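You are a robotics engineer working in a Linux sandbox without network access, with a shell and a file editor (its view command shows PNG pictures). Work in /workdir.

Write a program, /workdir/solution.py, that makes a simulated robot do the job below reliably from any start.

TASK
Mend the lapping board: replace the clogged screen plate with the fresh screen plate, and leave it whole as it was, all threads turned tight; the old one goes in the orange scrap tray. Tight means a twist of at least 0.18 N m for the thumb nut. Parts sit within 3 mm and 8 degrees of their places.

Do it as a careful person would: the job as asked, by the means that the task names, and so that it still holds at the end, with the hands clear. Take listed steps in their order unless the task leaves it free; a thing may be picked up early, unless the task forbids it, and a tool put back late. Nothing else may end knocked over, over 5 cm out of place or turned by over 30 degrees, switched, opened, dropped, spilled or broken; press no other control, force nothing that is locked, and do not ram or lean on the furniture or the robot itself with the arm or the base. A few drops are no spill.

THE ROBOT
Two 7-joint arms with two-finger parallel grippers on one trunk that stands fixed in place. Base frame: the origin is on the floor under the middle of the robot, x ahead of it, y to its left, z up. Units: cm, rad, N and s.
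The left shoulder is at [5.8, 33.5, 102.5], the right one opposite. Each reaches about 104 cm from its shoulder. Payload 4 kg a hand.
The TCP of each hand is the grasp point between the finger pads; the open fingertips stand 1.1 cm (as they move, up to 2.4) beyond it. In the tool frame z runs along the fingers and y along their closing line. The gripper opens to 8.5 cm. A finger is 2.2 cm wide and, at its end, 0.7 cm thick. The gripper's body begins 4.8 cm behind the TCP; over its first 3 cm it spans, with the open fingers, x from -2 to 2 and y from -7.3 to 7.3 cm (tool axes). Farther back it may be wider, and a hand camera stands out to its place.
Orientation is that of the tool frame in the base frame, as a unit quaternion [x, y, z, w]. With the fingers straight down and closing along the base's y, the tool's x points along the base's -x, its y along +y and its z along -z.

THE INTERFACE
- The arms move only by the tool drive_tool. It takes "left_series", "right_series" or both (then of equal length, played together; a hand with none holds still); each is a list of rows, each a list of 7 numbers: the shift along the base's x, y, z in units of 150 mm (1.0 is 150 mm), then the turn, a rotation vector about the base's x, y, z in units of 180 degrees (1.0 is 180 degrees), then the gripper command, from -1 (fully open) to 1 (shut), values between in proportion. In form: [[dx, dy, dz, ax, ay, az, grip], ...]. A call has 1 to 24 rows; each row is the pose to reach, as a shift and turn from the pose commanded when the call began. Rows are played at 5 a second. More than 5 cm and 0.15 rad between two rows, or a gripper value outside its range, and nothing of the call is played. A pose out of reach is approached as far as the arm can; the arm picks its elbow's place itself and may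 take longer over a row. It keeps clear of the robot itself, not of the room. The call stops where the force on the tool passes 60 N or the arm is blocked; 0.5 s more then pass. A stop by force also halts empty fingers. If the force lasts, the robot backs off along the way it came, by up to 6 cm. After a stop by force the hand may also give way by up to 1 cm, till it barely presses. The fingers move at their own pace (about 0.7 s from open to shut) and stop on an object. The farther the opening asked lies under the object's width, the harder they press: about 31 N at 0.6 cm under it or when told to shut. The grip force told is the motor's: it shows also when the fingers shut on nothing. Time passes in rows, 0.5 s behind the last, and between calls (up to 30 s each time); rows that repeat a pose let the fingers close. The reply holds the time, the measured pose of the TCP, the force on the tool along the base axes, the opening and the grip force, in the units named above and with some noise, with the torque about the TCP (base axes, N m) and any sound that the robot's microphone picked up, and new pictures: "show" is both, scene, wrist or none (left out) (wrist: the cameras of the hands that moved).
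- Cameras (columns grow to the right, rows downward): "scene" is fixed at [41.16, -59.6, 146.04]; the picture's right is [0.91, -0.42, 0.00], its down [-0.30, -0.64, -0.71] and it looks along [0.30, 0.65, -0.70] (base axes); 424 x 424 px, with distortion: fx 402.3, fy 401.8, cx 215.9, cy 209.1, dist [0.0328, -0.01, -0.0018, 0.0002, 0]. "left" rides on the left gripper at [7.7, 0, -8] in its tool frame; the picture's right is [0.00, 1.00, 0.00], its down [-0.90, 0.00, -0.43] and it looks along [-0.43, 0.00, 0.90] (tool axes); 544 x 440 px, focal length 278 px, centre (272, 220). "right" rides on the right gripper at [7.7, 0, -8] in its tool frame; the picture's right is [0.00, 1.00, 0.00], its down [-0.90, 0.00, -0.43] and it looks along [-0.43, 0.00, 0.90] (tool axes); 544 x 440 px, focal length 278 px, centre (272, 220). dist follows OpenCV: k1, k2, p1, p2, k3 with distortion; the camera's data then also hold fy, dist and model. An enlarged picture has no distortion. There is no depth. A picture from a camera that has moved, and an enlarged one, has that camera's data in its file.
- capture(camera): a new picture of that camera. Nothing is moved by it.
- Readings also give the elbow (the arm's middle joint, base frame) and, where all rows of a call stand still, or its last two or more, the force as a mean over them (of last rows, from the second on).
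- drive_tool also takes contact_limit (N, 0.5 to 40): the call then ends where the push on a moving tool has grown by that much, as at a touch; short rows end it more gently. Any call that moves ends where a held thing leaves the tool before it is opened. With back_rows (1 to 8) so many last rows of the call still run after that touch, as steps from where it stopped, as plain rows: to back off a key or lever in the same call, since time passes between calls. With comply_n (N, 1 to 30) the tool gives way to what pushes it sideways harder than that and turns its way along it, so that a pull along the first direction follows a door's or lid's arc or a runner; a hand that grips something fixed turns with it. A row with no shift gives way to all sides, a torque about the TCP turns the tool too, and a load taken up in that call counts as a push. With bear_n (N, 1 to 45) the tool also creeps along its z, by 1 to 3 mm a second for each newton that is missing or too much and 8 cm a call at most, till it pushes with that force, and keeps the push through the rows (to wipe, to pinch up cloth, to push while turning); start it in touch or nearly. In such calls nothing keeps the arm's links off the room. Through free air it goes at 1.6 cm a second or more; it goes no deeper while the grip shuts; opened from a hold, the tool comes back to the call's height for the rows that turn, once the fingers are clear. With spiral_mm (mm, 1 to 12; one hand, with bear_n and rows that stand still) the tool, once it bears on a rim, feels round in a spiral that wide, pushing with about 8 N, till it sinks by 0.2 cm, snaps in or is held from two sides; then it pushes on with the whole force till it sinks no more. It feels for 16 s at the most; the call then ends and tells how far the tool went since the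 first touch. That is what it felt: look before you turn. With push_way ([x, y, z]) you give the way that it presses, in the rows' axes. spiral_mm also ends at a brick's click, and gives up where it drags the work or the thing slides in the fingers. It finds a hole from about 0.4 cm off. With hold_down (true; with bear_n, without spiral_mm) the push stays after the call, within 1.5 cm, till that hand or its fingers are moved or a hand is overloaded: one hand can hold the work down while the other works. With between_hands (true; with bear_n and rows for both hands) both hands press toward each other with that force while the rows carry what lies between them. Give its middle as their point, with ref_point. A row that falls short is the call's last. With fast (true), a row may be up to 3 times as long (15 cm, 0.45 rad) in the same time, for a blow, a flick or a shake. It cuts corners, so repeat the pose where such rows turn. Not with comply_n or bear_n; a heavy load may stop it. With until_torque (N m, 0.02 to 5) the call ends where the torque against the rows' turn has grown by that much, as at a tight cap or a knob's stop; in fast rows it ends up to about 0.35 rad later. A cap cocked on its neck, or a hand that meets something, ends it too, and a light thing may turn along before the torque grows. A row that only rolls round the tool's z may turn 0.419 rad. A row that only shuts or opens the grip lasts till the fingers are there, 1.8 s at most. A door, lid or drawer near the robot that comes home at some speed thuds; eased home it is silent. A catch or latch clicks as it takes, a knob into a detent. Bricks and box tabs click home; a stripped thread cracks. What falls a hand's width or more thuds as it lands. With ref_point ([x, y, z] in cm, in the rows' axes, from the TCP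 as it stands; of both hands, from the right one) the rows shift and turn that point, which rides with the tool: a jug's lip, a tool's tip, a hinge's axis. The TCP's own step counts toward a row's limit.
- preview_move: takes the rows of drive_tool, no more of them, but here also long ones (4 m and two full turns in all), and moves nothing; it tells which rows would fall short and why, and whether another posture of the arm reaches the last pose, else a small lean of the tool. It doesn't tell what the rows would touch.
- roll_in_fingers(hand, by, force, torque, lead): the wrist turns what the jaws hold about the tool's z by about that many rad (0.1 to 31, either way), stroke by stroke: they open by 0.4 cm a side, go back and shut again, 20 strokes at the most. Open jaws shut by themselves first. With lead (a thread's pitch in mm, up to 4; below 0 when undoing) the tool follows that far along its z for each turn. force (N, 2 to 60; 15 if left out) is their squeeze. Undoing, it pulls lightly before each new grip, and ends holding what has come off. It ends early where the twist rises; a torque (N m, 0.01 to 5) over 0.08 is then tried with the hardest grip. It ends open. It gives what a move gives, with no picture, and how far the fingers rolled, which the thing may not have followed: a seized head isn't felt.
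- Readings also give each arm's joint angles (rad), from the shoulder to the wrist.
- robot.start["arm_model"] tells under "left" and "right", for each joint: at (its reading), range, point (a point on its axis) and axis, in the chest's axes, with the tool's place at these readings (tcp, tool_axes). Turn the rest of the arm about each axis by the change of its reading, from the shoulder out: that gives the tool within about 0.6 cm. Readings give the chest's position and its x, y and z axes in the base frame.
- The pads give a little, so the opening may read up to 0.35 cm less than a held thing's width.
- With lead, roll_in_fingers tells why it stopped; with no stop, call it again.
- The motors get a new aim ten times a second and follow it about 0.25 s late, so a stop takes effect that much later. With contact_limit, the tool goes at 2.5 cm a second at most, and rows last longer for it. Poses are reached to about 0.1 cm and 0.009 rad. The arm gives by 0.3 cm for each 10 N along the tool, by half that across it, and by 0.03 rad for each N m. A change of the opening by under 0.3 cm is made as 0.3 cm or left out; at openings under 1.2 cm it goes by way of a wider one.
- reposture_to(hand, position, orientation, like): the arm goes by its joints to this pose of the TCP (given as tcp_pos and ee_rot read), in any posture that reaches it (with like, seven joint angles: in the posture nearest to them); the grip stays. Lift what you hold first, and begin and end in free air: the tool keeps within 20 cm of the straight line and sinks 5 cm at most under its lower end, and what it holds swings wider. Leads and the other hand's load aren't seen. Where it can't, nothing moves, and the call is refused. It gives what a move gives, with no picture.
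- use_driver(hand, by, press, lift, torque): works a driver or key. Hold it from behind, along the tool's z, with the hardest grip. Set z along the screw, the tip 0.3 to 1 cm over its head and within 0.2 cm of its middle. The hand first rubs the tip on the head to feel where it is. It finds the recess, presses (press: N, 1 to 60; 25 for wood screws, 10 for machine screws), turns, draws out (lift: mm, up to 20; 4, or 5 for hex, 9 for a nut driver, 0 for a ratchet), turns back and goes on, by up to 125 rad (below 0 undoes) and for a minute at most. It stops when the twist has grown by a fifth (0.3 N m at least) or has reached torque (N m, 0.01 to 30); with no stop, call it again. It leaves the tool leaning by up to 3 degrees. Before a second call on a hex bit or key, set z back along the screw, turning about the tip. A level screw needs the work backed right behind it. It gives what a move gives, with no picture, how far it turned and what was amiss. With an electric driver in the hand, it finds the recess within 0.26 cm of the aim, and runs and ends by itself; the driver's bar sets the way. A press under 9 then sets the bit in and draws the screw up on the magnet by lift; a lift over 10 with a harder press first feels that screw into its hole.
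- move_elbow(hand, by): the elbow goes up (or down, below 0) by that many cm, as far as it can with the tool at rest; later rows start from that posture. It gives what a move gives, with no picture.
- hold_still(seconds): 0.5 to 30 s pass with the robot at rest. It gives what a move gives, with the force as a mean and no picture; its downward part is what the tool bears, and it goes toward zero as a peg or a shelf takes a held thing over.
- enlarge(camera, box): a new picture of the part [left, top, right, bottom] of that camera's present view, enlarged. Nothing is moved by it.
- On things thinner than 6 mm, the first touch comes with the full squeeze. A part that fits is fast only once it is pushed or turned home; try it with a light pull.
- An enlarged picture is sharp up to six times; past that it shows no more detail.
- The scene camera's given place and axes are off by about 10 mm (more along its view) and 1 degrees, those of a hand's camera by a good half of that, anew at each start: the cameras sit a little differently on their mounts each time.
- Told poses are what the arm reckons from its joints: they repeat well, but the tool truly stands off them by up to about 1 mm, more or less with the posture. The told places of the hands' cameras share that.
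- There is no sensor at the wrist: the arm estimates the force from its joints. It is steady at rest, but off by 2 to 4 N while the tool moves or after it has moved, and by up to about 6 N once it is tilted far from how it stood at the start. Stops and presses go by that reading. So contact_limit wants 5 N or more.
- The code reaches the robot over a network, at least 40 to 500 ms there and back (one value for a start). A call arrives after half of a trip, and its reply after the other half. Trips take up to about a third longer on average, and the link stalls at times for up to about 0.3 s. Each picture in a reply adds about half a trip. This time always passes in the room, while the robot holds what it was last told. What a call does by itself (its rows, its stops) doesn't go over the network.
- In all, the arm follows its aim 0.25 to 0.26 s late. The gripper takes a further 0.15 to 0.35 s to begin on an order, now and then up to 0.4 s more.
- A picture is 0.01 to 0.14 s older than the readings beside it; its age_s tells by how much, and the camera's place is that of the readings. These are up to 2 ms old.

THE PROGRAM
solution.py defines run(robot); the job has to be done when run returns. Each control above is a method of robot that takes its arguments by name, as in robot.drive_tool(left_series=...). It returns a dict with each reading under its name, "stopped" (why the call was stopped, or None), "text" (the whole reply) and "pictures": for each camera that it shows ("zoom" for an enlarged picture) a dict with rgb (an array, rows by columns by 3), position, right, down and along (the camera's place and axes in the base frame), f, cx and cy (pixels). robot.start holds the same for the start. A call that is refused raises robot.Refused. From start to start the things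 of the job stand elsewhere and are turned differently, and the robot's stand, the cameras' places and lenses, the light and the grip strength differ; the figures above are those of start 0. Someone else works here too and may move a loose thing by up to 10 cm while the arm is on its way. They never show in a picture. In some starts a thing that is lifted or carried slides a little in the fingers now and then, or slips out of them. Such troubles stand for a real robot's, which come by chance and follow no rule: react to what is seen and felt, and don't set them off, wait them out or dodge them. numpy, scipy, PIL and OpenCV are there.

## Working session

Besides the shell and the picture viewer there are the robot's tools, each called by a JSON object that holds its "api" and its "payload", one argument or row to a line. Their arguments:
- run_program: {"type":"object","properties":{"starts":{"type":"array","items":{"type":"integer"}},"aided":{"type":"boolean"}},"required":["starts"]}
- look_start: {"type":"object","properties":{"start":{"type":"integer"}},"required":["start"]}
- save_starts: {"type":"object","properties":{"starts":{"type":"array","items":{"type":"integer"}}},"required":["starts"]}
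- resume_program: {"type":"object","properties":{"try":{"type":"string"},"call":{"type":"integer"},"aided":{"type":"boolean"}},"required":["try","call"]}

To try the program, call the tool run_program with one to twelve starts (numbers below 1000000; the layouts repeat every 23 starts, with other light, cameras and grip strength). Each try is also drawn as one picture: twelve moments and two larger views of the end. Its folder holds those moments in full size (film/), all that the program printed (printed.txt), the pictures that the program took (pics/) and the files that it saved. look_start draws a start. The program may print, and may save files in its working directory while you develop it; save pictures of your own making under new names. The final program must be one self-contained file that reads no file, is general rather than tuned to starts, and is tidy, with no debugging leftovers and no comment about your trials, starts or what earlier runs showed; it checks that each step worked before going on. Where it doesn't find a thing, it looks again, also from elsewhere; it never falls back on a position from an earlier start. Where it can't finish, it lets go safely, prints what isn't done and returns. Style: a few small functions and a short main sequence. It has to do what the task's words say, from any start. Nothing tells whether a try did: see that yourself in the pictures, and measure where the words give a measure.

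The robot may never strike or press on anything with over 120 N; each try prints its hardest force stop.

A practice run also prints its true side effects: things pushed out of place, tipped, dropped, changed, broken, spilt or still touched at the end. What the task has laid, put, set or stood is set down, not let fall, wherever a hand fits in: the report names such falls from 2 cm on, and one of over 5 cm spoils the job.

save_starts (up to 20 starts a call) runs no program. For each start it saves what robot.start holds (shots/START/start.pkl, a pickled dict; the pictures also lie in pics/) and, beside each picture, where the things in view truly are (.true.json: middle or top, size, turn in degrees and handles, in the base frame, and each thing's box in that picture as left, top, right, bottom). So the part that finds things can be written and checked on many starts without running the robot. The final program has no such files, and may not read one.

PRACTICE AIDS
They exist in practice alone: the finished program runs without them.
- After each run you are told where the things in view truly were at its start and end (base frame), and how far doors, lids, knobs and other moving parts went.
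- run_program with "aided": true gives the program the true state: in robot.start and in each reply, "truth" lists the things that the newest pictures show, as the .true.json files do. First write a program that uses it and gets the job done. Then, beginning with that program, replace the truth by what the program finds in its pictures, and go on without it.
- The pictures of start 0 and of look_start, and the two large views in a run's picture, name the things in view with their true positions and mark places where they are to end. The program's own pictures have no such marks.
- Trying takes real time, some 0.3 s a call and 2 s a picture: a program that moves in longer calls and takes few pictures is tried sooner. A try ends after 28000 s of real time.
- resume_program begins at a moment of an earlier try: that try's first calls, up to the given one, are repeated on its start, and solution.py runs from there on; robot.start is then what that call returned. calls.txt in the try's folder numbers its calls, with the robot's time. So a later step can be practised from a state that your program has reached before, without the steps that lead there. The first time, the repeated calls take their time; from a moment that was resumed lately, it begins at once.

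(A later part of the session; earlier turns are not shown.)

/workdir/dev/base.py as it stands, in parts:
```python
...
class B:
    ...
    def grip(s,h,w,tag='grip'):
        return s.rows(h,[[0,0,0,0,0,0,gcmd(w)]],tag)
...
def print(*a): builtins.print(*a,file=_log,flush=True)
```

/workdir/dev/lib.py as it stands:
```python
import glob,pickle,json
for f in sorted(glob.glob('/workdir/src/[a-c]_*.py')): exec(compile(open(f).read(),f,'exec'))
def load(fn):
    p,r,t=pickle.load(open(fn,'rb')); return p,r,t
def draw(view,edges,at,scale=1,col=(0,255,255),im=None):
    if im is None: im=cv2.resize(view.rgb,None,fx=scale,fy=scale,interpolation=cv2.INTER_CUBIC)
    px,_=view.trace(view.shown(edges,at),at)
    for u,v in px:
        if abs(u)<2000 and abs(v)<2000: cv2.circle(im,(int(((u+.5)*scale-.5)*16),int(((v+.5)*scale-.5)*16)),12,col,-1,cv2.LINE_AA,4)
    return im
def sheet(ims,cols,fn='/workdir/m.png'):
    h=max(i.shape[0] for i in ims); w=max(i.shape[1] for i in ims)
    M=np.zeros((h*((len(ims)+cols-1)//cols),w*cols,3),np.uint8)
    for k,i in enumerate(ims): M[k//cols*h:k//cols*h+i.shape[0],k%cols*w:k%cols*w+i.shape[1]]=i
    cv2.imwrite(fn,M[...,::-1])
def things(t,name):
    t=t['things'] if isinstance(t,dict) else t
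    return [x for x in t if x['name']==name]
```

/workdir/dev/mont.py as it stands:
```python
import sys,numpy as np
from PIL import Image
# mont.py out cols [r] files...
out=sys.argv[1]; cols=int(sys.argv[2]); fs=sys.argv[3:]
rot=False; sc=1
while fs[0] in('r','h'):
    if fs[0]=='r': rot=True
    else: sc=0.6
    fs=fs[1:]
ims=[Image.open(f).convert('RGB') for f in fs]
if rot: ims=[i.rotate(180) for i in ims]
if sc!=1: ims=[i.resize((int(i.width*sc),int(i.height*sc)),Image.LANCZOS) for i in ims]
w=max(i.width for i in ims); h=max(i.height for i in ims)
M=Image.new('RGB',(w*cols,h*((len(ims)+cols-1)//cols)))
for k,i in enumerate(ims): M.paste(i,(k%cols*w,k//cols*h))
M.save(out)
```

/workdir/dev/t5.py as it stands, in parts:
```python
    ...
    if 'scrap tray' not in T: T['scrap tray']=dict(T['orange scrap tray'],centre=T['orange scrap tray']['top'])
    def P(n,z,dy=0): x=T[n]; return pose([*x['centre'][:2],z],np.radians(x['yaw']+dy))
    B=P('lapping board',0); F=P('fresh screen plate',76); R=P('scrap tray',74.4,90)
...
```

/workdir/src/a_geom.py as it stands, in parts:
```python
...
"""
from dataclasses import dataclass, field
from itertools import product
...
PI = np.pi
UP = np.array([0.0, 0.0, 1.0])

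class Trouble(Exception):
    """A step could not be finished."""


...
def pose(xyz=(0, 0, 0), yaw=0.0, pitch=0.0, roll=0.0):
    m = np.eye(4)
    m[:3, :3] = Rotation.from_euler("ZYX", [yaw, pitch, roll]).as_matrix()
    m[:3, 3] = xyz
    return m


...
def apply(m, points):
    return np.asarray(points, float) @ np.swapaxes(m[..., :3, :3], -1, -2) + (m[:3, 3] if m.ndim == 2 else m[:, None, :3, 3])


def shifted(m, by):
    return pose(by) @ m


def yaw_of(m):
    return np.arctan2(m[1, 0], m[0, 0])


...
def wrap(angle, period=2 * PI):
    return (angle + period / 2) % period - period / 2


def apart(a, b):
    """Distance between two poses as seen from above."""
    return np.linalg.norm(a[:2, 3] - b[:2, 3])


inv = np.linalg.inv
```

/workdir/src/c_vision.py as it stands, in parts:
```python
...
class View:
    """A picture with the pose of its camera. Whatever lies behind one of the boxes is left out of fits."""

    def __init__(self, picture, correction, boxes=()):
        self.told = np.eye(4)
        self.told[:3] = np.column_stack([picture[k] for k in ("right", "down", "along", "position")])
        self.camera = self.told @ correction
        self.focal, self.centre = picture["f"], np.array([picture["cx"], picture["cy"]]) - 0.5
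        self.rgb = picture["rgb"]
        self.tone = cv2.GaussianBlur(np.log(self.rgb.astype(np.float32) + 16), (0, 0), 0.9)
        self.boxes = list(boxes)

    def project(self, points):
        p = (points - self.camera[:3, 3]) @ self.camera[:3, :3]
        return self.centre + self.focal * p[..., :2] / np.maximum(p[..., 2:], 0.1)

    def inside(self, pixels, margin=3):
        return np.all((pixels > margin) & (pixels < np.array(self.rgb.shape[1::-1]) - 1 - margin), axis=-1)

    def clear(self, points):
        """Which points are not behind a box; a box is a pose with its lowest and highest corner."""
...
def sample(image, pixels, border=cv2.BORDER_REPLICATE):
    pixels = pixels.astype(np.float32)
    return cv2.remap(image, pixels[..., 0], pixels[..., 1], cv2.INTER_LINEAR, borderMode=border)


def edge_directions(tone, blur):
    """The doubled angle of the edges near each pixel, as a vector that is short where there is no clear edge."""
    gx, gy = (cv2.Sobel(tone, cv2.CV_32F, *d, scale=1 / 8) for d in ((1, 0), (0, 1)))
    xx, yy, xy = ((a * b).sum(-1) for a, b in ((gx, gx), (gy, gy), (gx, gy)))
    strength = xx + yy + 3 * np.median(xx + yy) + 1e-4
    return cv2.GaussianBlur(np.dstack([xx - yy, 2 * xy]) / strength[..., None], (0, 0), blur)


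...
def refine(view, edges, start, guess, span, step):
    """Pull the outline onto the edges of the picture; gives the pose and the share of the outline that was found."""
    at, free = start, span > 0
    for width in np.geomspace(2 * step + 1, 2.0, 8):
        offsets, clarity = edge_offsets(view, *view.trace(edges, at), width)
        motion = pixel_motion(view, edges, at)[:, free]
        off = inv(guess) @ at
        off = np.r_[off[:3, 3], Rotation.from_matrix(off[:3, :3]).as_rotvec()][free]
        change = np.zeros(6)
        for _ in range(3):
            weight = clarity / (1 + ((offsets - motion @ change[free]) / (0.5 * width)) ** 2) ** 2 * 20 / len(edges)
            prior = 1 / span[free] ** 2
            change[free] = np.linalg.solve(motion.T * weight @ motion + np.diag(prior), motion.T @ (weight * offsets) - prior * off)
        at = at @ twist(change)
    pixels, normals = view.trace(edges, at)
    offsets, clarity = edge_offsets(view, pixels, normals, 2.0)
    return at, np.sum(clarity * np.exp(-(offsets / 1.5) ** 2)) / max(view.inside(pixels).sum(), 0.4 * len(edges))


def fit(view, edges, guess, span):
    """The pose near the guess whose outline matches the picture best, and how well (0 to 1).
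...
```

```bash
cd /workdir && sed -i "s/    def P(n,z,dy=0)/    if 'scrap tray' not in T: T['scrap tray']=dict(T['orange scrap tray'],centre=T['orange scrap tray']['top'])\n    def P(n,z,dy=0)/" dev/t5.py && python3 dev/t5.py
```

```text
0 board [65.9, 7.5] -106.0 studs 65/81 68/65 mid 65/73 | fresh [71.6, 25.5] -18.0 66/88 | tray [72.6, -21.3] -28.0 86/68 [-0.02, 0.0, 102.48]
1 board [67.9, 8.7] -84.0 studs 63/80 72/71 mid 67/75 | fresh [68.7, 27.4] 3.0 63/88 | tray [74.5, -25.0] -180.0 90/69 [-0.01, -0.0, 102.48]
2 board [72.3, 12.7] -108.0 studs 70/89 70/73 mid 70/81 | fresh [78.9, 38.9] -18.0 73/103 | tray [69.5, -15.0] -180.0 80/66 
3 board [67.7, 7.5] -102.0 studs 66/82 70/67 mid 67/74 | fresh [71.5, 34.3] -12.0 66/94 | tray [69.5, -20.0] -180.0 83/65 
4 board [73.1, 12.6] -91.0 studs 68/88 74/76 mid 70/82 | fresh [65.9, 30.4] 3.0 60/88 | tray [69.5, -20.0] -180.0 83/65 
5 board [67.8, -2.3] -95.0 studs 68/75 76/65 mid 72/69 | fresh [68.4, 24.8] -5.0 63/86 | tray [69.5, -30.0] -180.0 90/64 
6 board [62.1, 8.2] -103.0 studs 61/78 64/63 mid 62/70 | fresh [66.4, 34.9] -13.0 61/91 | tray [69.5, -15.0] -180.0 80/66 
7 board [68.0, 19.8] -100.0 studs 64/90 65/74 mid 64/82 | fresh [75.8, 38.1] -10.0 70/100 | tray [73.2, -9.1] -7.0 80/72 
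8 board [58.8, 6.4] -94.0 studs 56/73 64/60 mid 60/66 | fresh [63.9, 25.4] -3.0 59/83 | tray [69.5, -20.0] -180.0 83/65 
9 board [69.8, -2.7] -96.0 studs 70/77 78/66 mid 74/71 | fresh [70.7, 24.3] -6.0 66/87 | tray [69.5, -25.0] -180.0 86/64 
10 board [69.4, -5.6] -104.0 studs 72/76 78/64 mid 75/69 | fresh [74.0, 21.0] -14.0 69/87 | tray [74.5, -30.0] -180.0 94/69 
11 board [66.8, 11.3] -108.0 studs 65/84 66/68 mid 65/76 | fresh [73.3, 37.6] -18.0 68/98 | tray [69.5, -20.0] -180.0 83/65 
12 board [71.5, 11.3] -107.0 studs 70/88 70/72 mid 69/80 | fresh [77.6, 37.7] -17.0 72/101 | tray [69.5, -20.0] -180.0 83/65 
13 board [68.8, 30.5] -80.0 studs 62/96 66/84 mid 63/90 | fresh [70.4, 49.4] 9.0 67/105 | tray [69.5, -10.0] -180.0 77/68 
14 board [69.9, 1.9] -85.0 studs 67/78 77/70 mid 71/73 | fresh [65.4, 28.6] 5.0 60/86 | tray [69.5, -20.0] -180.0 83/65 
15 board [66.9, 9.7] -108.0 studs 66/83 67/67 mid 66/75 | fresh [73.4, 36.0] -18.0 68/97 | tray [74.5, -15.0] -180.0 84/71 
16 board [72.7, 6.8] -98.0 studs 70/85 75/72 mid 72/78 | fresh [74.3, 33.8] -8.0 69/96 | tray [69.5, -20.0] -180.0 83/65 
17 board [70.9, 9.2] -97.0 studs 68/85 72/72 mid 69/78 | fresh [68.4, 28.1] -9.0 63/88 | tray [69.5, -15.0] -180.0 80/66 
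18 board [69.2, 2.2] -105.0 studs 69/80 73/66 mid 71/73 | fresh [74.2, 28.8] -15.0 69/93 | tray [69.5, -20.0] -180.0 83/65 
19 board [62.7, 5.6] -109.0 studs 63/77 65/61 mid 63/69 | fresh [69.3, 31.9] -19.0 64/91 | tray [69.5, -20.0] -180.0 83/65 
20 board [67.8, -8.6] -92.0 studs 70/71 81/63 mid 75/67 | fresh [66.7, 18.4] -2.0 63/80 | tray [69.5, -30.0] -180.0 90/64 
21 board [69.0, 9.7] -85.0 studs 64/82 72/72 mid 68/77 | fresh [64.5, 36.4] 5.0 59/91 | tray [69.5, -20.0] -180.0 83/65 
22 board [66.8, 9.1] -107.0 studs 66/83 67/67 mid 66/74 | fresh [68.8, 28.6] -18.0 63/88 | tray [69.5, -20.0] -180.0 83/65 
table 80 [[-0.01, 0.02, 0.05, 0.07, 0.11], [-0.22, -0.18, -0.16, -0.13, -0.09]]
tablelum 80 [[4.91, 5.02, 5.08, 5.15, 5.28], [0.0, 0.0, 0.0, 0.0, 0.0]]
blue 23 [[-0.21, -0.19, -0.19, -0.18, -0.16], [0.24, 0.27, 0.28, 0.28, 0.29]]
green 30 [[-0.57, -0.54, -0.52, -0.49, -0.28], [-0.19, -0.18, -0.17, -0.16, -0.11]]
nut 49 [[0.09, 0.15, 0.18, 0.19, 0.21], [-0.72, -0.69, -0.62, -0.43, -0.14]]
mesh 38 [[0.01, 0.02, 0.02, 0.03, 0.03], [-0.02, -0.01, -0.01, -0.0, 0.01]]
wood 33 [[0.07, 0.1, 0.11, 0.11, 0.12], [-0.2, -0.19, -0.19, -0.18, -0.11]]
orange 49 [[0.4, 0.48, 0.49, 0.51, 0.54], [-0.61, -0.55, -0.43, -0.4, -0.37]]
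red 9 [[0.27, 0.61, 0.66, 0.69, 0.77], [-0.12, -0.0, 0.02, 0.04, 0.05]]
```

```bash
cd /workdir && cat > src/b_shapes.py <<'EOF'


# ---------------------------------------------------------------- the things of the job

def line(a, b, z, side=False, gap=0.25):
    """Edge samples (point, direction, normal); the lower edge of a side counts only while that side is seen."""
    a, b = np.array([*a, z], float), np.array([*b, z], float)
    count = max(int(np.linalg.norm(b - a) / gap), 2)
    along = (b - a) / np.linalg.norm(b - a)
    points = a + np.outer((np.arange(count) + 0.5) / count, b - a)
    return np.hstack([points, np.tile(np.r_[along, side * np.cross(along, UP)], (count, 1))])


def oblong(x0, x1, y0, y1, z, side=False, gap=0.25):
    corners = [(x0, y0), (x1, y0), (x1, y1), (x0, y1)]
    return np.vstack([line(corners[i - 1], corners[i], z, side, gap) for i in range(4)])


def block(x0, x1, y0, y1, height, gap=0.25):
    return np.vstack([oblong(x0, x1, y0, y1, 0, gap=gap), oblong(x0, x1, y0, y1, -height, True, 2 * gap)])


def ring(radius, z, x=0.0, side=False, count=32):
    angle = np.arange(count) * 2 * PI / count
    out = np.column_stack([np.cos(angle), np.sin(angle), 0 * angle])
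    return np.hstack([radius * out + [x, 0, z], np.cross(UP, out), side * out])


def patch(x0, x1, y0, y1, gap=0.4):
    """Points that cover a rectangle."""
    xs, ys = (np.linspace(a, b, int((b - a) / gap) + 2) for a, b in ((x0, x1), (y0, y1)))
    return np.array(list(product(xs, ys, [0.0])))


@dataclass
class Grip:
    width: float
    depth: float            # of the fingertips under the top face
    deepest: float          # the same for the lower corner of a leaning finger
    y: float = 0.0
    shift: float = 0.0      # toward the camera, so that it sees the nearer hole of a long part


@dataclass(eq=False)
class Shape:
    size: tuple
    turns: int              # in how many positions per turn it looks the same
    edges: list
    tints: list = ()        # a colour with the points of the top face that have it
    grip: Grip = None

    def __post_init__(self):
        self.edges = np.vstack(self.edges)
        self.long = self.size[0] > 10
        self.high = np.array([self.size[0] / 2, self.size[1] / 2, 0])
        self.low = -self.high - self.size[2] * UP
        self.corners = np.array(list(product(*zip(self.low, self.high))))

    def alike(self, at):
        return [at @ pose(yaw=2 * PI * k / self.turns) for k in range(self.turns)]


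@dataclass(eq=False)
class Thing:
    name: str
    shape: Shape
    seat: np.ndarray = None     # its place on the board
    seated: bool = False
    at: np.ndarray = None


TABLE, BASE_TOP, STUD_TIP, TRAY_RIM, TRAY_FLOOR, REST_TOP = 74.0, 75.2, 81.0, 76.8, 74.4, 75.2
STUD_X, THREAD_PITCH, THREAD_LENGTH, FENCE_TIPS_BY = 10.0, 0.1, 0.65, 0.245
ROUND = 12

# Colours are the logarithms of red and of blue over green, less those of the table.
BLUE, RED, ORANGE, GREEN = (-0.19, 0.27), (0.66, 0.02), (0.49, -0.45), (-0.5, -0.17)
BRASS, WOOD, MESH, GREY = (0.15, -0.55), (0.11, -0.19), (0.02, 0.0), (-0.03, 0.08)

PLATE_EDGES = [block(-11.6, 11.6, -2.8, 2.8, 0.8), ring(0.4, 0, STUD_X), ring(0.4, 0, -STUD_X),
               line((8.78, -2.8), (8.78, 2.8), 0), line((-8.78, -2.8), (-8.78, 2.8), 0)]
PLATE_ENDS = np.vstack([patch(9.2, 11.2, -2.4, 2.4), patch(-11.2, -9.2, -2.4, 2.4)])
PLATE_GRIP = Grip(5.6, 0.8, 1.3, shift=1.2)

OLD_PLATE = Shape((23.2, 5.6, 0.8), 2, PLATE_EDGES, [(GREEN, patch(-6, 6, -1.6, 1.6))], PLATE_GRIP)
FRESH_PLATE = Shape((23.2, 5.6, 0.8), 2, PLATE_EDGES, [(MESH, patch(-8, 8, -2, 2)), (WOOD, PLATE_ENDS)], PLATE_GRIP)
FENCE = Shape((23.0, 5.6, 1.9), 1,
              [block(8.5, 11.5, -2.8, 2.8, 0.8), block(-11.5, -8.5, -2.8, 2.8, 0.8), block(-8.5, 8.5, 1.6, 2.8, 1.9),
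               ring(0.42, 0, STUD_X), ring(0.42, 0, -STUD_X)],
              [(RED, np.vstack([PLATE_ENDS, patch(-8, 8, 2, 2.4)]))], Grip(1.2, 1.5, 1.6, y=2.2, shift=2.5))
CLAMP = Shape((4.4, 2.8, 1.2), 2, [block(-2.18, 2.18, -1.38, 1.38, 1.2, 0.12), ring(0.4, 0)],
              [(GREY, patch(-1.8, 1.8, -1, 1))], Grip(2.8, 1.05, 1.05))
COLLAR = Shape((2.1, 2.1, 0.8), ROUND,
               [ring(0.335, -0.08), ring(0.42, 0), ring(1.05, 0, count=48), ring(1.05, -0.8, side=True)],
               [(GREY, ring(0.75, 0)[:, :3])], Grip(2.1, 0.68, 0.68))
NUT = Shape((2.9, 2.9, 1.5), ROUND, [ring(0.35, 0), ring(1.335, 0, count=48), ring(1.41, -0.1, side=True, count=48)],
            [(BRASS, ring(0.9, 0)[:, :3])], Grip(2.85, 1.35, 1.35))
STUD = Shape((0.6, 0.6, 4.8), ROUND, [ring(0.2, 0), ring(0.3, -0.1)])
BOARD = Shape((26.2, 10.0, 1.2), 1,
              [block(-13.1, 13.1, -5, 5, 1.2), oblong(-5.05, 5.05, 3.35, 4.65, 0), oblong(-5.05, 5.05, -4.7, -3.4, 0)],
              [(BLUE, np.vstack([patch(6, 12.5, -4.6, -3.6), patch(-12.5, -6, -4.6, -3.6),
                                 patch(6, 12.5, 3.6, 4.6), patch(-12.5, -6, 3.6, 4.6)])),
               (RED, patch(-4.6, 4.6, 3.6, 4.4))])
TRAY = Shape((28.5, 11.5, 2.8), 2, [oblong(-14.25, 14.25, -5.75, 5.75, 0)],
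             [(ORANGE, np.vstack([patch(-13, 13, -5, -4), patch(-13, 13, 4, 5)]))])
EOF
python3 - <<'EOF'
p='/workdir/src/c_vision.py'
s=open(p).read()
s=s.replace('''    def __init__(self, picture, correction, boxes=()):
        self.told''','''    def __init__(self, picture, correction, boxes=()):
        self.told''')
s+='''

# ---------------------------------------------------------------- searching

def floor_plan(z, cell):
    """Points on a level plane over the whole workplace; rows run along y and columns along x."""
    x, y = np.meshgrid(np.arange(40, 98, cell), np.arange(-56, 68, cell))
    return np.dstack([x, y, np.full_like(x, z)])


def from_above(view, points):
    """Tone of the picture at the points, less that of the table, and which of the points it shows."""
    pixels = view.project(points)
    seen = view.inside(pixels) & view.clear(points)
    tone = sample(view.tone, pixels)
    bright = seen & (tone[..., 1] > np.percentile(tone[seen][:, 1], 85) - 0.5)
    return tone - np.median(tone[bright], axis=0), seen


def colour_gap(tone, colour):
    return np.linalg.norm(tone[..., ::2] - tone[..., 1:2] - np.float32(colour), axis=-1)


def bare_table(view):
    """Which cells of the floor plan the picture shows as bare table, and which it shows at all."""
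    tone, seen = from_above(view, floor_plan(TABLE, PLAN_CELL))
    return seen & (colour_gap(tone, (0, 0)) < 0.1) & (tone[..., 1] > -0.65), seen


def stamp_scores(layer, cells, weights):
    """The mean of the layer over a pattern of cells, for every position of that pattern."""
    half = np.abs(cells).max()
    stamp = np.zeros((2 * half + 1, 2 * half + 1), np.float32)
    np.add.at(stamp, (cells[:, 1] + half, cells[:, 0] + half), weights / len(cells))
    return cv2.filter2D(layer, -1, stamp, borderType=cv2.BORDER_CONSTANT)


def search(view, shape, z, near, others=()):
    """The best match in outline and colour of a level thing anywhere in the picture, away from the others."""
    cell = max(0.12, shape.size[0] / 80)
    points = floor_plan(z, cell)
    tone, seen = from_above(view, points)
    edges = shape.edges[shape.edges[:, 2] == 0]
    directions = edge_directions(tone, 1.0) * seen[..., None]
    colours = [np.exp(-(colour_gap(tone, colour) / 0.22) ** 2) * seen for colour, _ in shape.tints]
    allowed = np.ones(seen.shape) if near is None else 1 / (1 + (np.linalg.norm(points - near, axis=-1) / 40) ** 2)
    for other in others:
        allowed[np.linalg.norm(points[..., :2] - other[:2, 3], axis=-1) < 1.5] = 0
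    best = None, 0.0
    for yaw in np.arange(0, 2 * PI / shape.turns, 3.5 * cell / shape.size[0]):
        def cells(local):
            return np.round(apply(pose(yaw=yaw), local)[:, :2] / cell).astype(int)
        angle = 2 * (np.arctan2(edges[:, 4], edges[:, 3]) + yaw)
        score = allowed * sum(stamp_scores(directions[..., k], cells(edges[:, :3]), -part(angle))
                              for k, part in enumerate((np.cos, np.sin)))
        for colour, (_, local) in zip(colours, shape.tints):
            score *= np.sqrt(stamp_scores(colour, cells(local), 1.0).clip(0))
        if score.max() > best[1]:
            best = pose(points[np.unravel_index(score.argmax(), score.shape)], yaw), score.max()
    return best
'''
s=s.replace("# ---------------------------------------------------------------- searching\n","# ---------------------------------------------------------------- searching\n\nPLAN_CELL = 0.5\n\n")
open(p,'w').write(s)
EOF
cat > src/d_hand.py <<'EOF'


# ---------------------------------------------------------------- moving

FLIP = np.diag([-1.0, 1.0, -1.0])
CAMERA = np.array([[0, 0.902, 0.431, -7.7], [1, 0, 0, 0], [0, 0.431, -0.902, 8], [0, 0, 0, 1]])
WRIST, REACH, YAW_RANGE = 30.95, 72.5, 2.5
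CLEAR = STUD_TIP + 1.3
WIDE_OPEN, FINGER_ROOM = 8.5, 1.4


def finger_length(width):
    """How far the fingertips stand beyond the TCP at this opening."""
    return 2.38 - 0.023 * (width - 1.2) ** 2


class Hand:
    """An arm with its gripper and camera. In the hand's frame z points to the wrist and the camera lies toward -x."""

    def __init__(self, robot, side, sign):
        self.robot, self.side = robot, side
        self.shoulder = np.add(robot.start["chest position"], [5.8, 33.5 * sign, 0])
        self.rest, self.middle_yaw = (40, 42 * sign, 100), 2.8 * sign
        self.correction, self.calibrated = np.eye(4), False
        self.opening, self.load, self.hold = WIDE_OPEN, None, None
        self.read(robot.start)

    def read(self, reply):
        self.at = pose(reply[self.side + "_tcp_pos"])
        self.at[:3, :3] = Rotation.from_quat(reply[self.side + "_ee_rot"]).as_matrix() @ FLIP
        self.width = reply[self.side + "_gripper_width"]
        if self.load:
            self.load.at = self.at @ self.hold
            if self.width < self.load.shape.grip.width - 0.6:
                thing, self.load = self.load, None
                raise Mishap(f"the {thing.name} has left the fingers")
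        return reply

    def coordinates(self, at):
        yaw, pitch, roll = Rotation.from_matrix(at[:3, :3]).as_euler("ZYX")
        return np.r_[at[:3, 3], self.middle_yaw + wrap(yaw - self.middle_yaw), pitch, roll]

    def stretch(self, at):
        return np.linalg.norm(at[:3, 3] + WRIST * at[:3, 2] - self.shoulder)

    def strain(self, at):
        """How awkward a pose is for the arm; over 100 where it can't be taken."""
        stretch, turn = self.stretch(at), abs(wrap(yaw_of(at) - self.middle_yaw))
        return 100 * (stretch > REACH or turn > YAW_RANGE) + 0.3 * max(stretch - REACH + 3, 0) + 0.3 * turn

    def within_reach(self, at):
        arm = at[:3, 3] + WRIST * at[:3, 2] - self.shoulder
        share = np.sqrt(REACH ** 2 - arm[2] ** 2) / np.linalg.norm(arm[:2])
        return shifted(at, min(share - 1, 0) * arm * [1, 1, 0])

    def outward(self, at):
        """The yaw at which the camera stands on the side away from the shoulder."""
        way = self.shoulder - at[:3, 3]
        return np.arctan2(way[1], way[0])

    def raised(self, at, floor=CLEAR):
        """The pose, lifted till fingers and load pass over everything."""
        points = [apply(at, [(-1.1, 0, -2.4), (1.1, 0, -2.4)])]
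        if self.load:
            points.append(apply(at @ self.hold, self.load.shape.corners))
        return shifted(at, max(floor - np.vstack(points)[:, 2].min(), 0) * UP)

    def drive(self, steps, **limits):
        """Play shifts and turns that count from the present pose; gives why that was stopped, if it was."""
        rows = [[*map(float, np.divide(step, [15, 15, 15, PI, PI, PI])), 1 - 2 * self.opening / WIDE_OPEN] for step in steps]
        return self.read(self.robot.drive_tool(**{self.side + "_series": rows}, **limits))["stopped"]

    def go(self, target):
        count = 99
        while count > 22:
            start = self.coordinates(self.at)
            change = self.coordinates(target) - start
            count = int(max(np.linalg.norm(change[:3]) / 4, np.linalg.norm(change[3:]) / 0.12)) + 1
            path = [pose(c[:3], *c[3:]) for c in start + np.outer(np.arange(1, min(count, 22) + 1) / count, change)]
            steps = [np.r_[p[:3, 3] - start[:3], rotvec(p @ inv(self.at))] for p in path]
            if self.drive(steps + steps[-1:]):
                raise Mishap(f"the {self.side} arm was stopped on its way")

    def align(self, target):
        for _ in range(3):
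            self.go(target)
            if apart(self.at, target) < 0.035 and np.linalg.norm(rotvec(target @ inv(self.at))) < 0.005:
                return

    def travel(self, target):
        if self.raised(self.at)[2, 3] > self.at[2, 3] + 0.3:
            self.go(self.raised(self.at))
        self.go(self.raised(target))

    def push(self, by, force):
        """A slow straight move that ends at a touch; gives whether it went all the way."""
        count = min(int(np.linalg.norm(by) / 0.4) + 1, 24)
        return not self.drive([np.r_[by, 0, 0, 0] * (k + 1) / count for k in range(count)], contact_limit=force)

    def feel_to(self, z, force):
        """Go up or down to this height, trying on after a touch while that gains way; gives the way left."""
        for _ in range(4):
            before = self.at[2, 3]
            if self.push((z - before) * UP, force) or abs(self.at[2, 3] - before) < 0.3 or abs(self.at[2, 3] - z) < 0.5:
                break
        return abs(self.at[2, 3] - z)

    def set_fingers(self, opening):
        self.opening = opening
        self.drive([np.zeros(6)])

    def stroke(self, angle, rise, opening, **limits):
        """Set the fingers, then roll the wrist."""
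        self.opening, count = opening, int(abs(angle) / 0.4) + 1
        return self.drive([np.array([0, 0, rise, 0, 0, angle]) * k / count for k in range(count + 1)], **limits)

    def let_go(self):
        self.load = None
        self.set_fingers(min(self.width + FINGER_ROOM, WIDE_OPEN))

    def retire(self):
        if np.linalg.norm(self.at[:3, 3] - self.rest) > 3:
            self.travel(shifted(self.at, max(90 - self.at[2, 3], 0) * UP - 0.15 * (self.at[:3, 3] - self.shoulder) * [1, 1, 0]))
            self.go(pose(self.rest, self.middle_yaw))

    def boxes(self, thing):
        """What of the hand and its load may hide that thing from the camera."""
        half, tip = self.width / 2, -finger_length(self.width)
        own = [((-2, -7.3, 4.8), (2, 7.3, 15)), ((-1.2, half, tip), (1.2, half + 1.3, 2)), ((-1.2, -half - 1.3, tip), (1.2, -half, 2)),
               ((-1.8, half, 1), (1.8, 7.5, 9)), ((-1.8, -7.5, 1), (1.8, -half, 9))]
        boxes = [(self.at, np.array(low), np.array(high)) for low, high in own]
        if self.load and self.load is not thing:
            boxes.append((self.load.at, self.load.shape.low - 0.3, self.load.shape.high + 0.3))
        return boxes

    def view(self, thing=None, margin=0.0):
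        """A new picture: the whole view, or the part around a thing."""
        if thing is None:
            picture = self.read(self.robot.capture(camera=self.side))["pictures"][self.side]
        else:
            local = np.vstack([thing.shape.edges[:, :3] + margin * np.array([x, y, 0]) for x in (-1, 1) for y in (-1, 1)])
            points = apply(inv(self.at @ CAMERA @ self.correction) @ thing.at, local)
            pixels = (272, 220) + 278 * points[:, :2] / points[:, 2:].clip(1)
            low, high = pixels.min(0).clip(0, (544, 440)), pixels.max(0).clip(0, (544, 440))
            size = np.clip(np.max((high - low) / (544, 440)), 1 / 6, 1) * np.array([544, 440])
            corner = ((low + high - size) / 2).clip(0, (544, 440) - size)
            box = [float(v) for v in np.floor(np.r_[corner, corner + size])]
            picture = self.read(self.robot.enlarge(camera=self.side, box=box))["pictures"]["zoom"]
        return View(picture, self.correction, self.boxes(thing))

    def measure(self, thing, span, least=0.4):
        """Bring the thing's pose up to date from a new picture; gives whether it was seen."""
        view = self.view(thing, span[0] + 0.4)
        at, score = fit(view, thing.shape.edges, thing.at, span)
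        if score >= least:
            thing.at = at
        return score >= least
EOF
python3 - <<'EOF'
p='/workdir/src/a_geom.py'
s=open(p).read()
s=s.replace('''class Trouble(Exception):
    """A step could not be finished."""
''','''class Mishap(Exception):
    """Something went amiss that another attempt may mend."""


class Trouble(Exception):
    """A step could not be finished."""
''')
s=s.replace('''def yaw_of(m):''','''def rotvec(m):
    return Rotation.from_matrix(m[:3, :3]).as_rotvec()


def yaw_of(m):''').replace("dataclass, field","dataclass")
open(p,'w').write(s)
p='/workdir/src/c_vision.py'
s=open(p).read()
s=s.replace("Rotation.from_matrix(off[:3, :3]).as_rotvec()","rotvec(off)")
open(p,'w').write(s)
EOF
python3 - <<'EOF'
import pickle,numpy as np
p,r,t=pickle.load(open('/workdir/runs/011_start0/cal0.pkl','rb'))
print({k:(v if k!='rgb' else v.shape) for k,v in p.items()}); print(r)
EOF
cat runs/011_start0/calls.txt | head -12 | cut -c1-200; ls runs/011_start0/pics | head; python3 dev/mont.py m1.png 3 shots/0/pics/000_scene.png shots/5/pics/000_scene.png shots/13/pics/000_scene.png
```

```text
{'position': array([68.75, 17.22, 95.33]), 'right': array([-4.1e-03, -1.0e+00,  9.0e-04]), 'down': array([-0.903 ,  0.0042,  0.4296]), 'along': array([-0.4296,  0.001 , -0.903 ]), 'f': 870.2, 'cx': 272.0, 'cy': 631.1, 'age_s': 0.041, 'rgb': (440, 544, 3)}
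{'stopped': None, 'text': 'clock: 20.4\nleft_tcp_pos: [61.05, 17.13, 87.29]\nleft_ee_rot: [1.0, -0.002, 0.001, 0.0]\nleft_wrist_force: [-2.1, -1.2, 1.6]\nleft_mean force: [-2.05, -1.19, 1.57]\nleft_wrist_torque: [0.29, -0.42, 0.13]\nleft_gripper_width: 8.51\nleft_grip_force: 0.1\nleft_joint angles: [0.244, 0.773, -0.065, 1.274, 0.051, 1.094, -0.311]\nleft_elbow: [34.59, 26.4, 132.6]\nright_tcp_pos: [40.06, -42.0, 100.0]\nright_ee_rot: [1.0, 0.003, 0.001, 0.0]\nright_wrist_force: [-0.8, 1.8, -2.0]\nright_mean force: [-0.78, 1.68, -1.88]\nright_wrist_torque: [-0.27, -0.09, 0.06]\nright_gripper_width: 8.51\nright_grip_force: 0.1\nright_joint angles: [-0.12, 0.154, 0.164, 1.848, -0.028, 1.14, 0.302]\nright_elbow: [12.5, -34.31, 144.0]\nchest position: [-0.02, 0.0, 102.48]\nchest axes: [[1.0, 0.0, 0.0], [0.0, 1.0, 0.0], [0.0, 0.0, 1.0]]', 'clock': 20.4, 'left_tcp_pos': [61.05, 17.13, 87.29], 'left_ee_rot': [1.0, -0.002, 0.001, 0.0], 'left_wrist_force': [-2.1, -1.2, 1.6], 'left_mean force': [-2.05, -1.19, 1.57], 'left_wrist_torque': [0.29, -0.42, 0.13], 'left_gripper_width': 8.51, 'left_grip_force': 0.1, 'left_joint angles': [0.244, 0.773, -0.065, 1.274, 0.051, 1.094, -0.311], 'left_elbow': [34.59, 26.4, 132.6], 'right_tcp_pos': [40.06, -42.0, 100.0], 'right_ee_rot': [1.0, 0.003, 0.001, 0.0], 'right_wrist_force': [-0.8, 1.8, -2.0], 'right_mean force': [-0.78, 1.68, -1.88], 'right_wrist_torque': [-0.27, -0.09, 0.06], 'right_gripper_width': 8.51, 'right_grip_force': 0.1, 'right_joint angles': [-0.12, 0.154, 0.164, 1.848, -0.028, 1.14, 0.302], 'right_elbow': [12.5, -34.31, 144.0], 'chest position': [-0.02, 0.0, 102.48], 'chest axes': [[1.0, 0.0, 0.0], [0.0, 1.0, 0.0], [0.0, 0.0, 1.0]], 'truth': [{'name': 'lapping board', 'centre': [65.9, 7.5, 77.5], 'size': [26.2, 10.0, 7.0], 'yaw':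 -106.0, 'tilt': 0, 'foot_top_z': [74.0, 81.0]}, {'name': 'fresh screen plate', 'centre': [71.6, 25.5, 75.6], 'size': [23.2, 5.6, 0.8], 'yaw': -18.0, 'tilt': 0, 'foot_top_z': [75.2, 76.0]}, {'name': 'guide fence', 'centre': [65.9, 7.5, 78.0], 'size': [23.0, 5.6, 1.9], 'yaw': -106.0, 'tilt': 0, 'foot_top_z': [77.1, 79.0]}, {'name': 'screen clamp', 'centre': [68.7, 17.1, 77.6], 'size': [2.8, 4.4, 1.2], 'yaw': -106.0, 'tilt': 0, 'foot_top_z': [77.0, 78.2]}, {'name': 'nylon collar', 'centre': [68.7, 17.1, 79.4], 'size': [2.1, 2.1, 0.8], 'yaw': -106.0, 'tilt': 0, 'foot_top_z': [79.0, 79.8]}, {'name': 'screen clamp', 'centre': [63.1, -2.1, 77.6], 'size': [2.8, 4.4, 1.2], 'yaw': -106.0, 'tilt': 0, 'foot_top_z': [77.0, 78.2]}, {'name': 'nylon collar', 'centre': [63.1, -2.1, 79.4], 'size': [2.1, 2.1, 0.8], 'yaw': -106.0, 'tilt': 0, 'foot_top_z': [79.0, 79.8]}, {'name': 'thumb nut', 'centre': [68.7, 17.1, 80.5], 'size': [2.9, 2.9, 1.5], 'yaw': -106.0, 'tilt': 0, 'foot_top_z': [79.8, 81.3]}, {'name': 'thumb nut', 'centre': [63.1, -2.1, 80.5], 'size': [2.9, 2.9, 1.5], 'yaw': -106.0, 'tilt': 0, 'foot_top_z': [79.8, 81.3]}, {'name': 'clogged screen plate', 'centre': [65.9, 7.5, 76.6], 'size': [23.2, 5.6, 0.8], 'yaw': -106.0, 'tilt': 0, 'foot_top_z': [76.2, 77.0]}, {'name': 'orange scrap tray', 'top': [72.6, -21.3, 74.4], 'size': [10.4, 27.4], 'yaw': 62.0}, {'name': 'plate rest', 'centre': [71.6, 25.5, 74.6], 'size': [7.0, 15.2, 1.2], 'yaw': -108.0, 'tilt': 0, 'foot_top_z': [74.0, 75.2]}, {'name': 'wax band pattern', 'centre': [64.9, -48.7, 76.3], 'size': [2.1, 0.8, 3.4], 'yaw': -90.0, 'tilt': 0, 'foot_top_z': [74.6, 78.0]}, {'name': 'wax signet pattern', 'centre': [69.5, -48.7, 76.4], 'size': [2.1, 1.0, 3.7], 'yaw': -90.0, 'tilt': 0, 'foot_top_z': [74.6, 78.3]}, {'name': 'pattern block',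 'centre': [69.5, -55.0, 74.8], 'size': [18.0, 13.5, 1.6], 'yaw': -90.0, 'tilt': 0, 'foot_top_z': [74.0, 75.6]}, {'name': 'wax bezel pattern', 'centre': [74.1, -48.7, 76.6], 'size': [2.1, 1.0, 4.0], 'yaw': -90.0, 'tilt': 0, 'foot_top_z': [74.6, 78.5]}]}
1 3.0 s drive_tool
2 6.6 s drive_tool
3 9.8 s drive_tool
4 13.3 s drive_tool
5 13.6 s capture
6 14.2 s capture
7 17.5 s drive_tool
8 19.1 s drive_tool
9 20.4 s hold_still
10 20.6 s enlarge
11 21.2 s capture
12 22.6 s drive_tool
000_left.json
000_left.png
000_right.json
000_right.png
000_scene.json
000_scene.png
007_left.json
007_left.png
008_right.json
008_right.png
```

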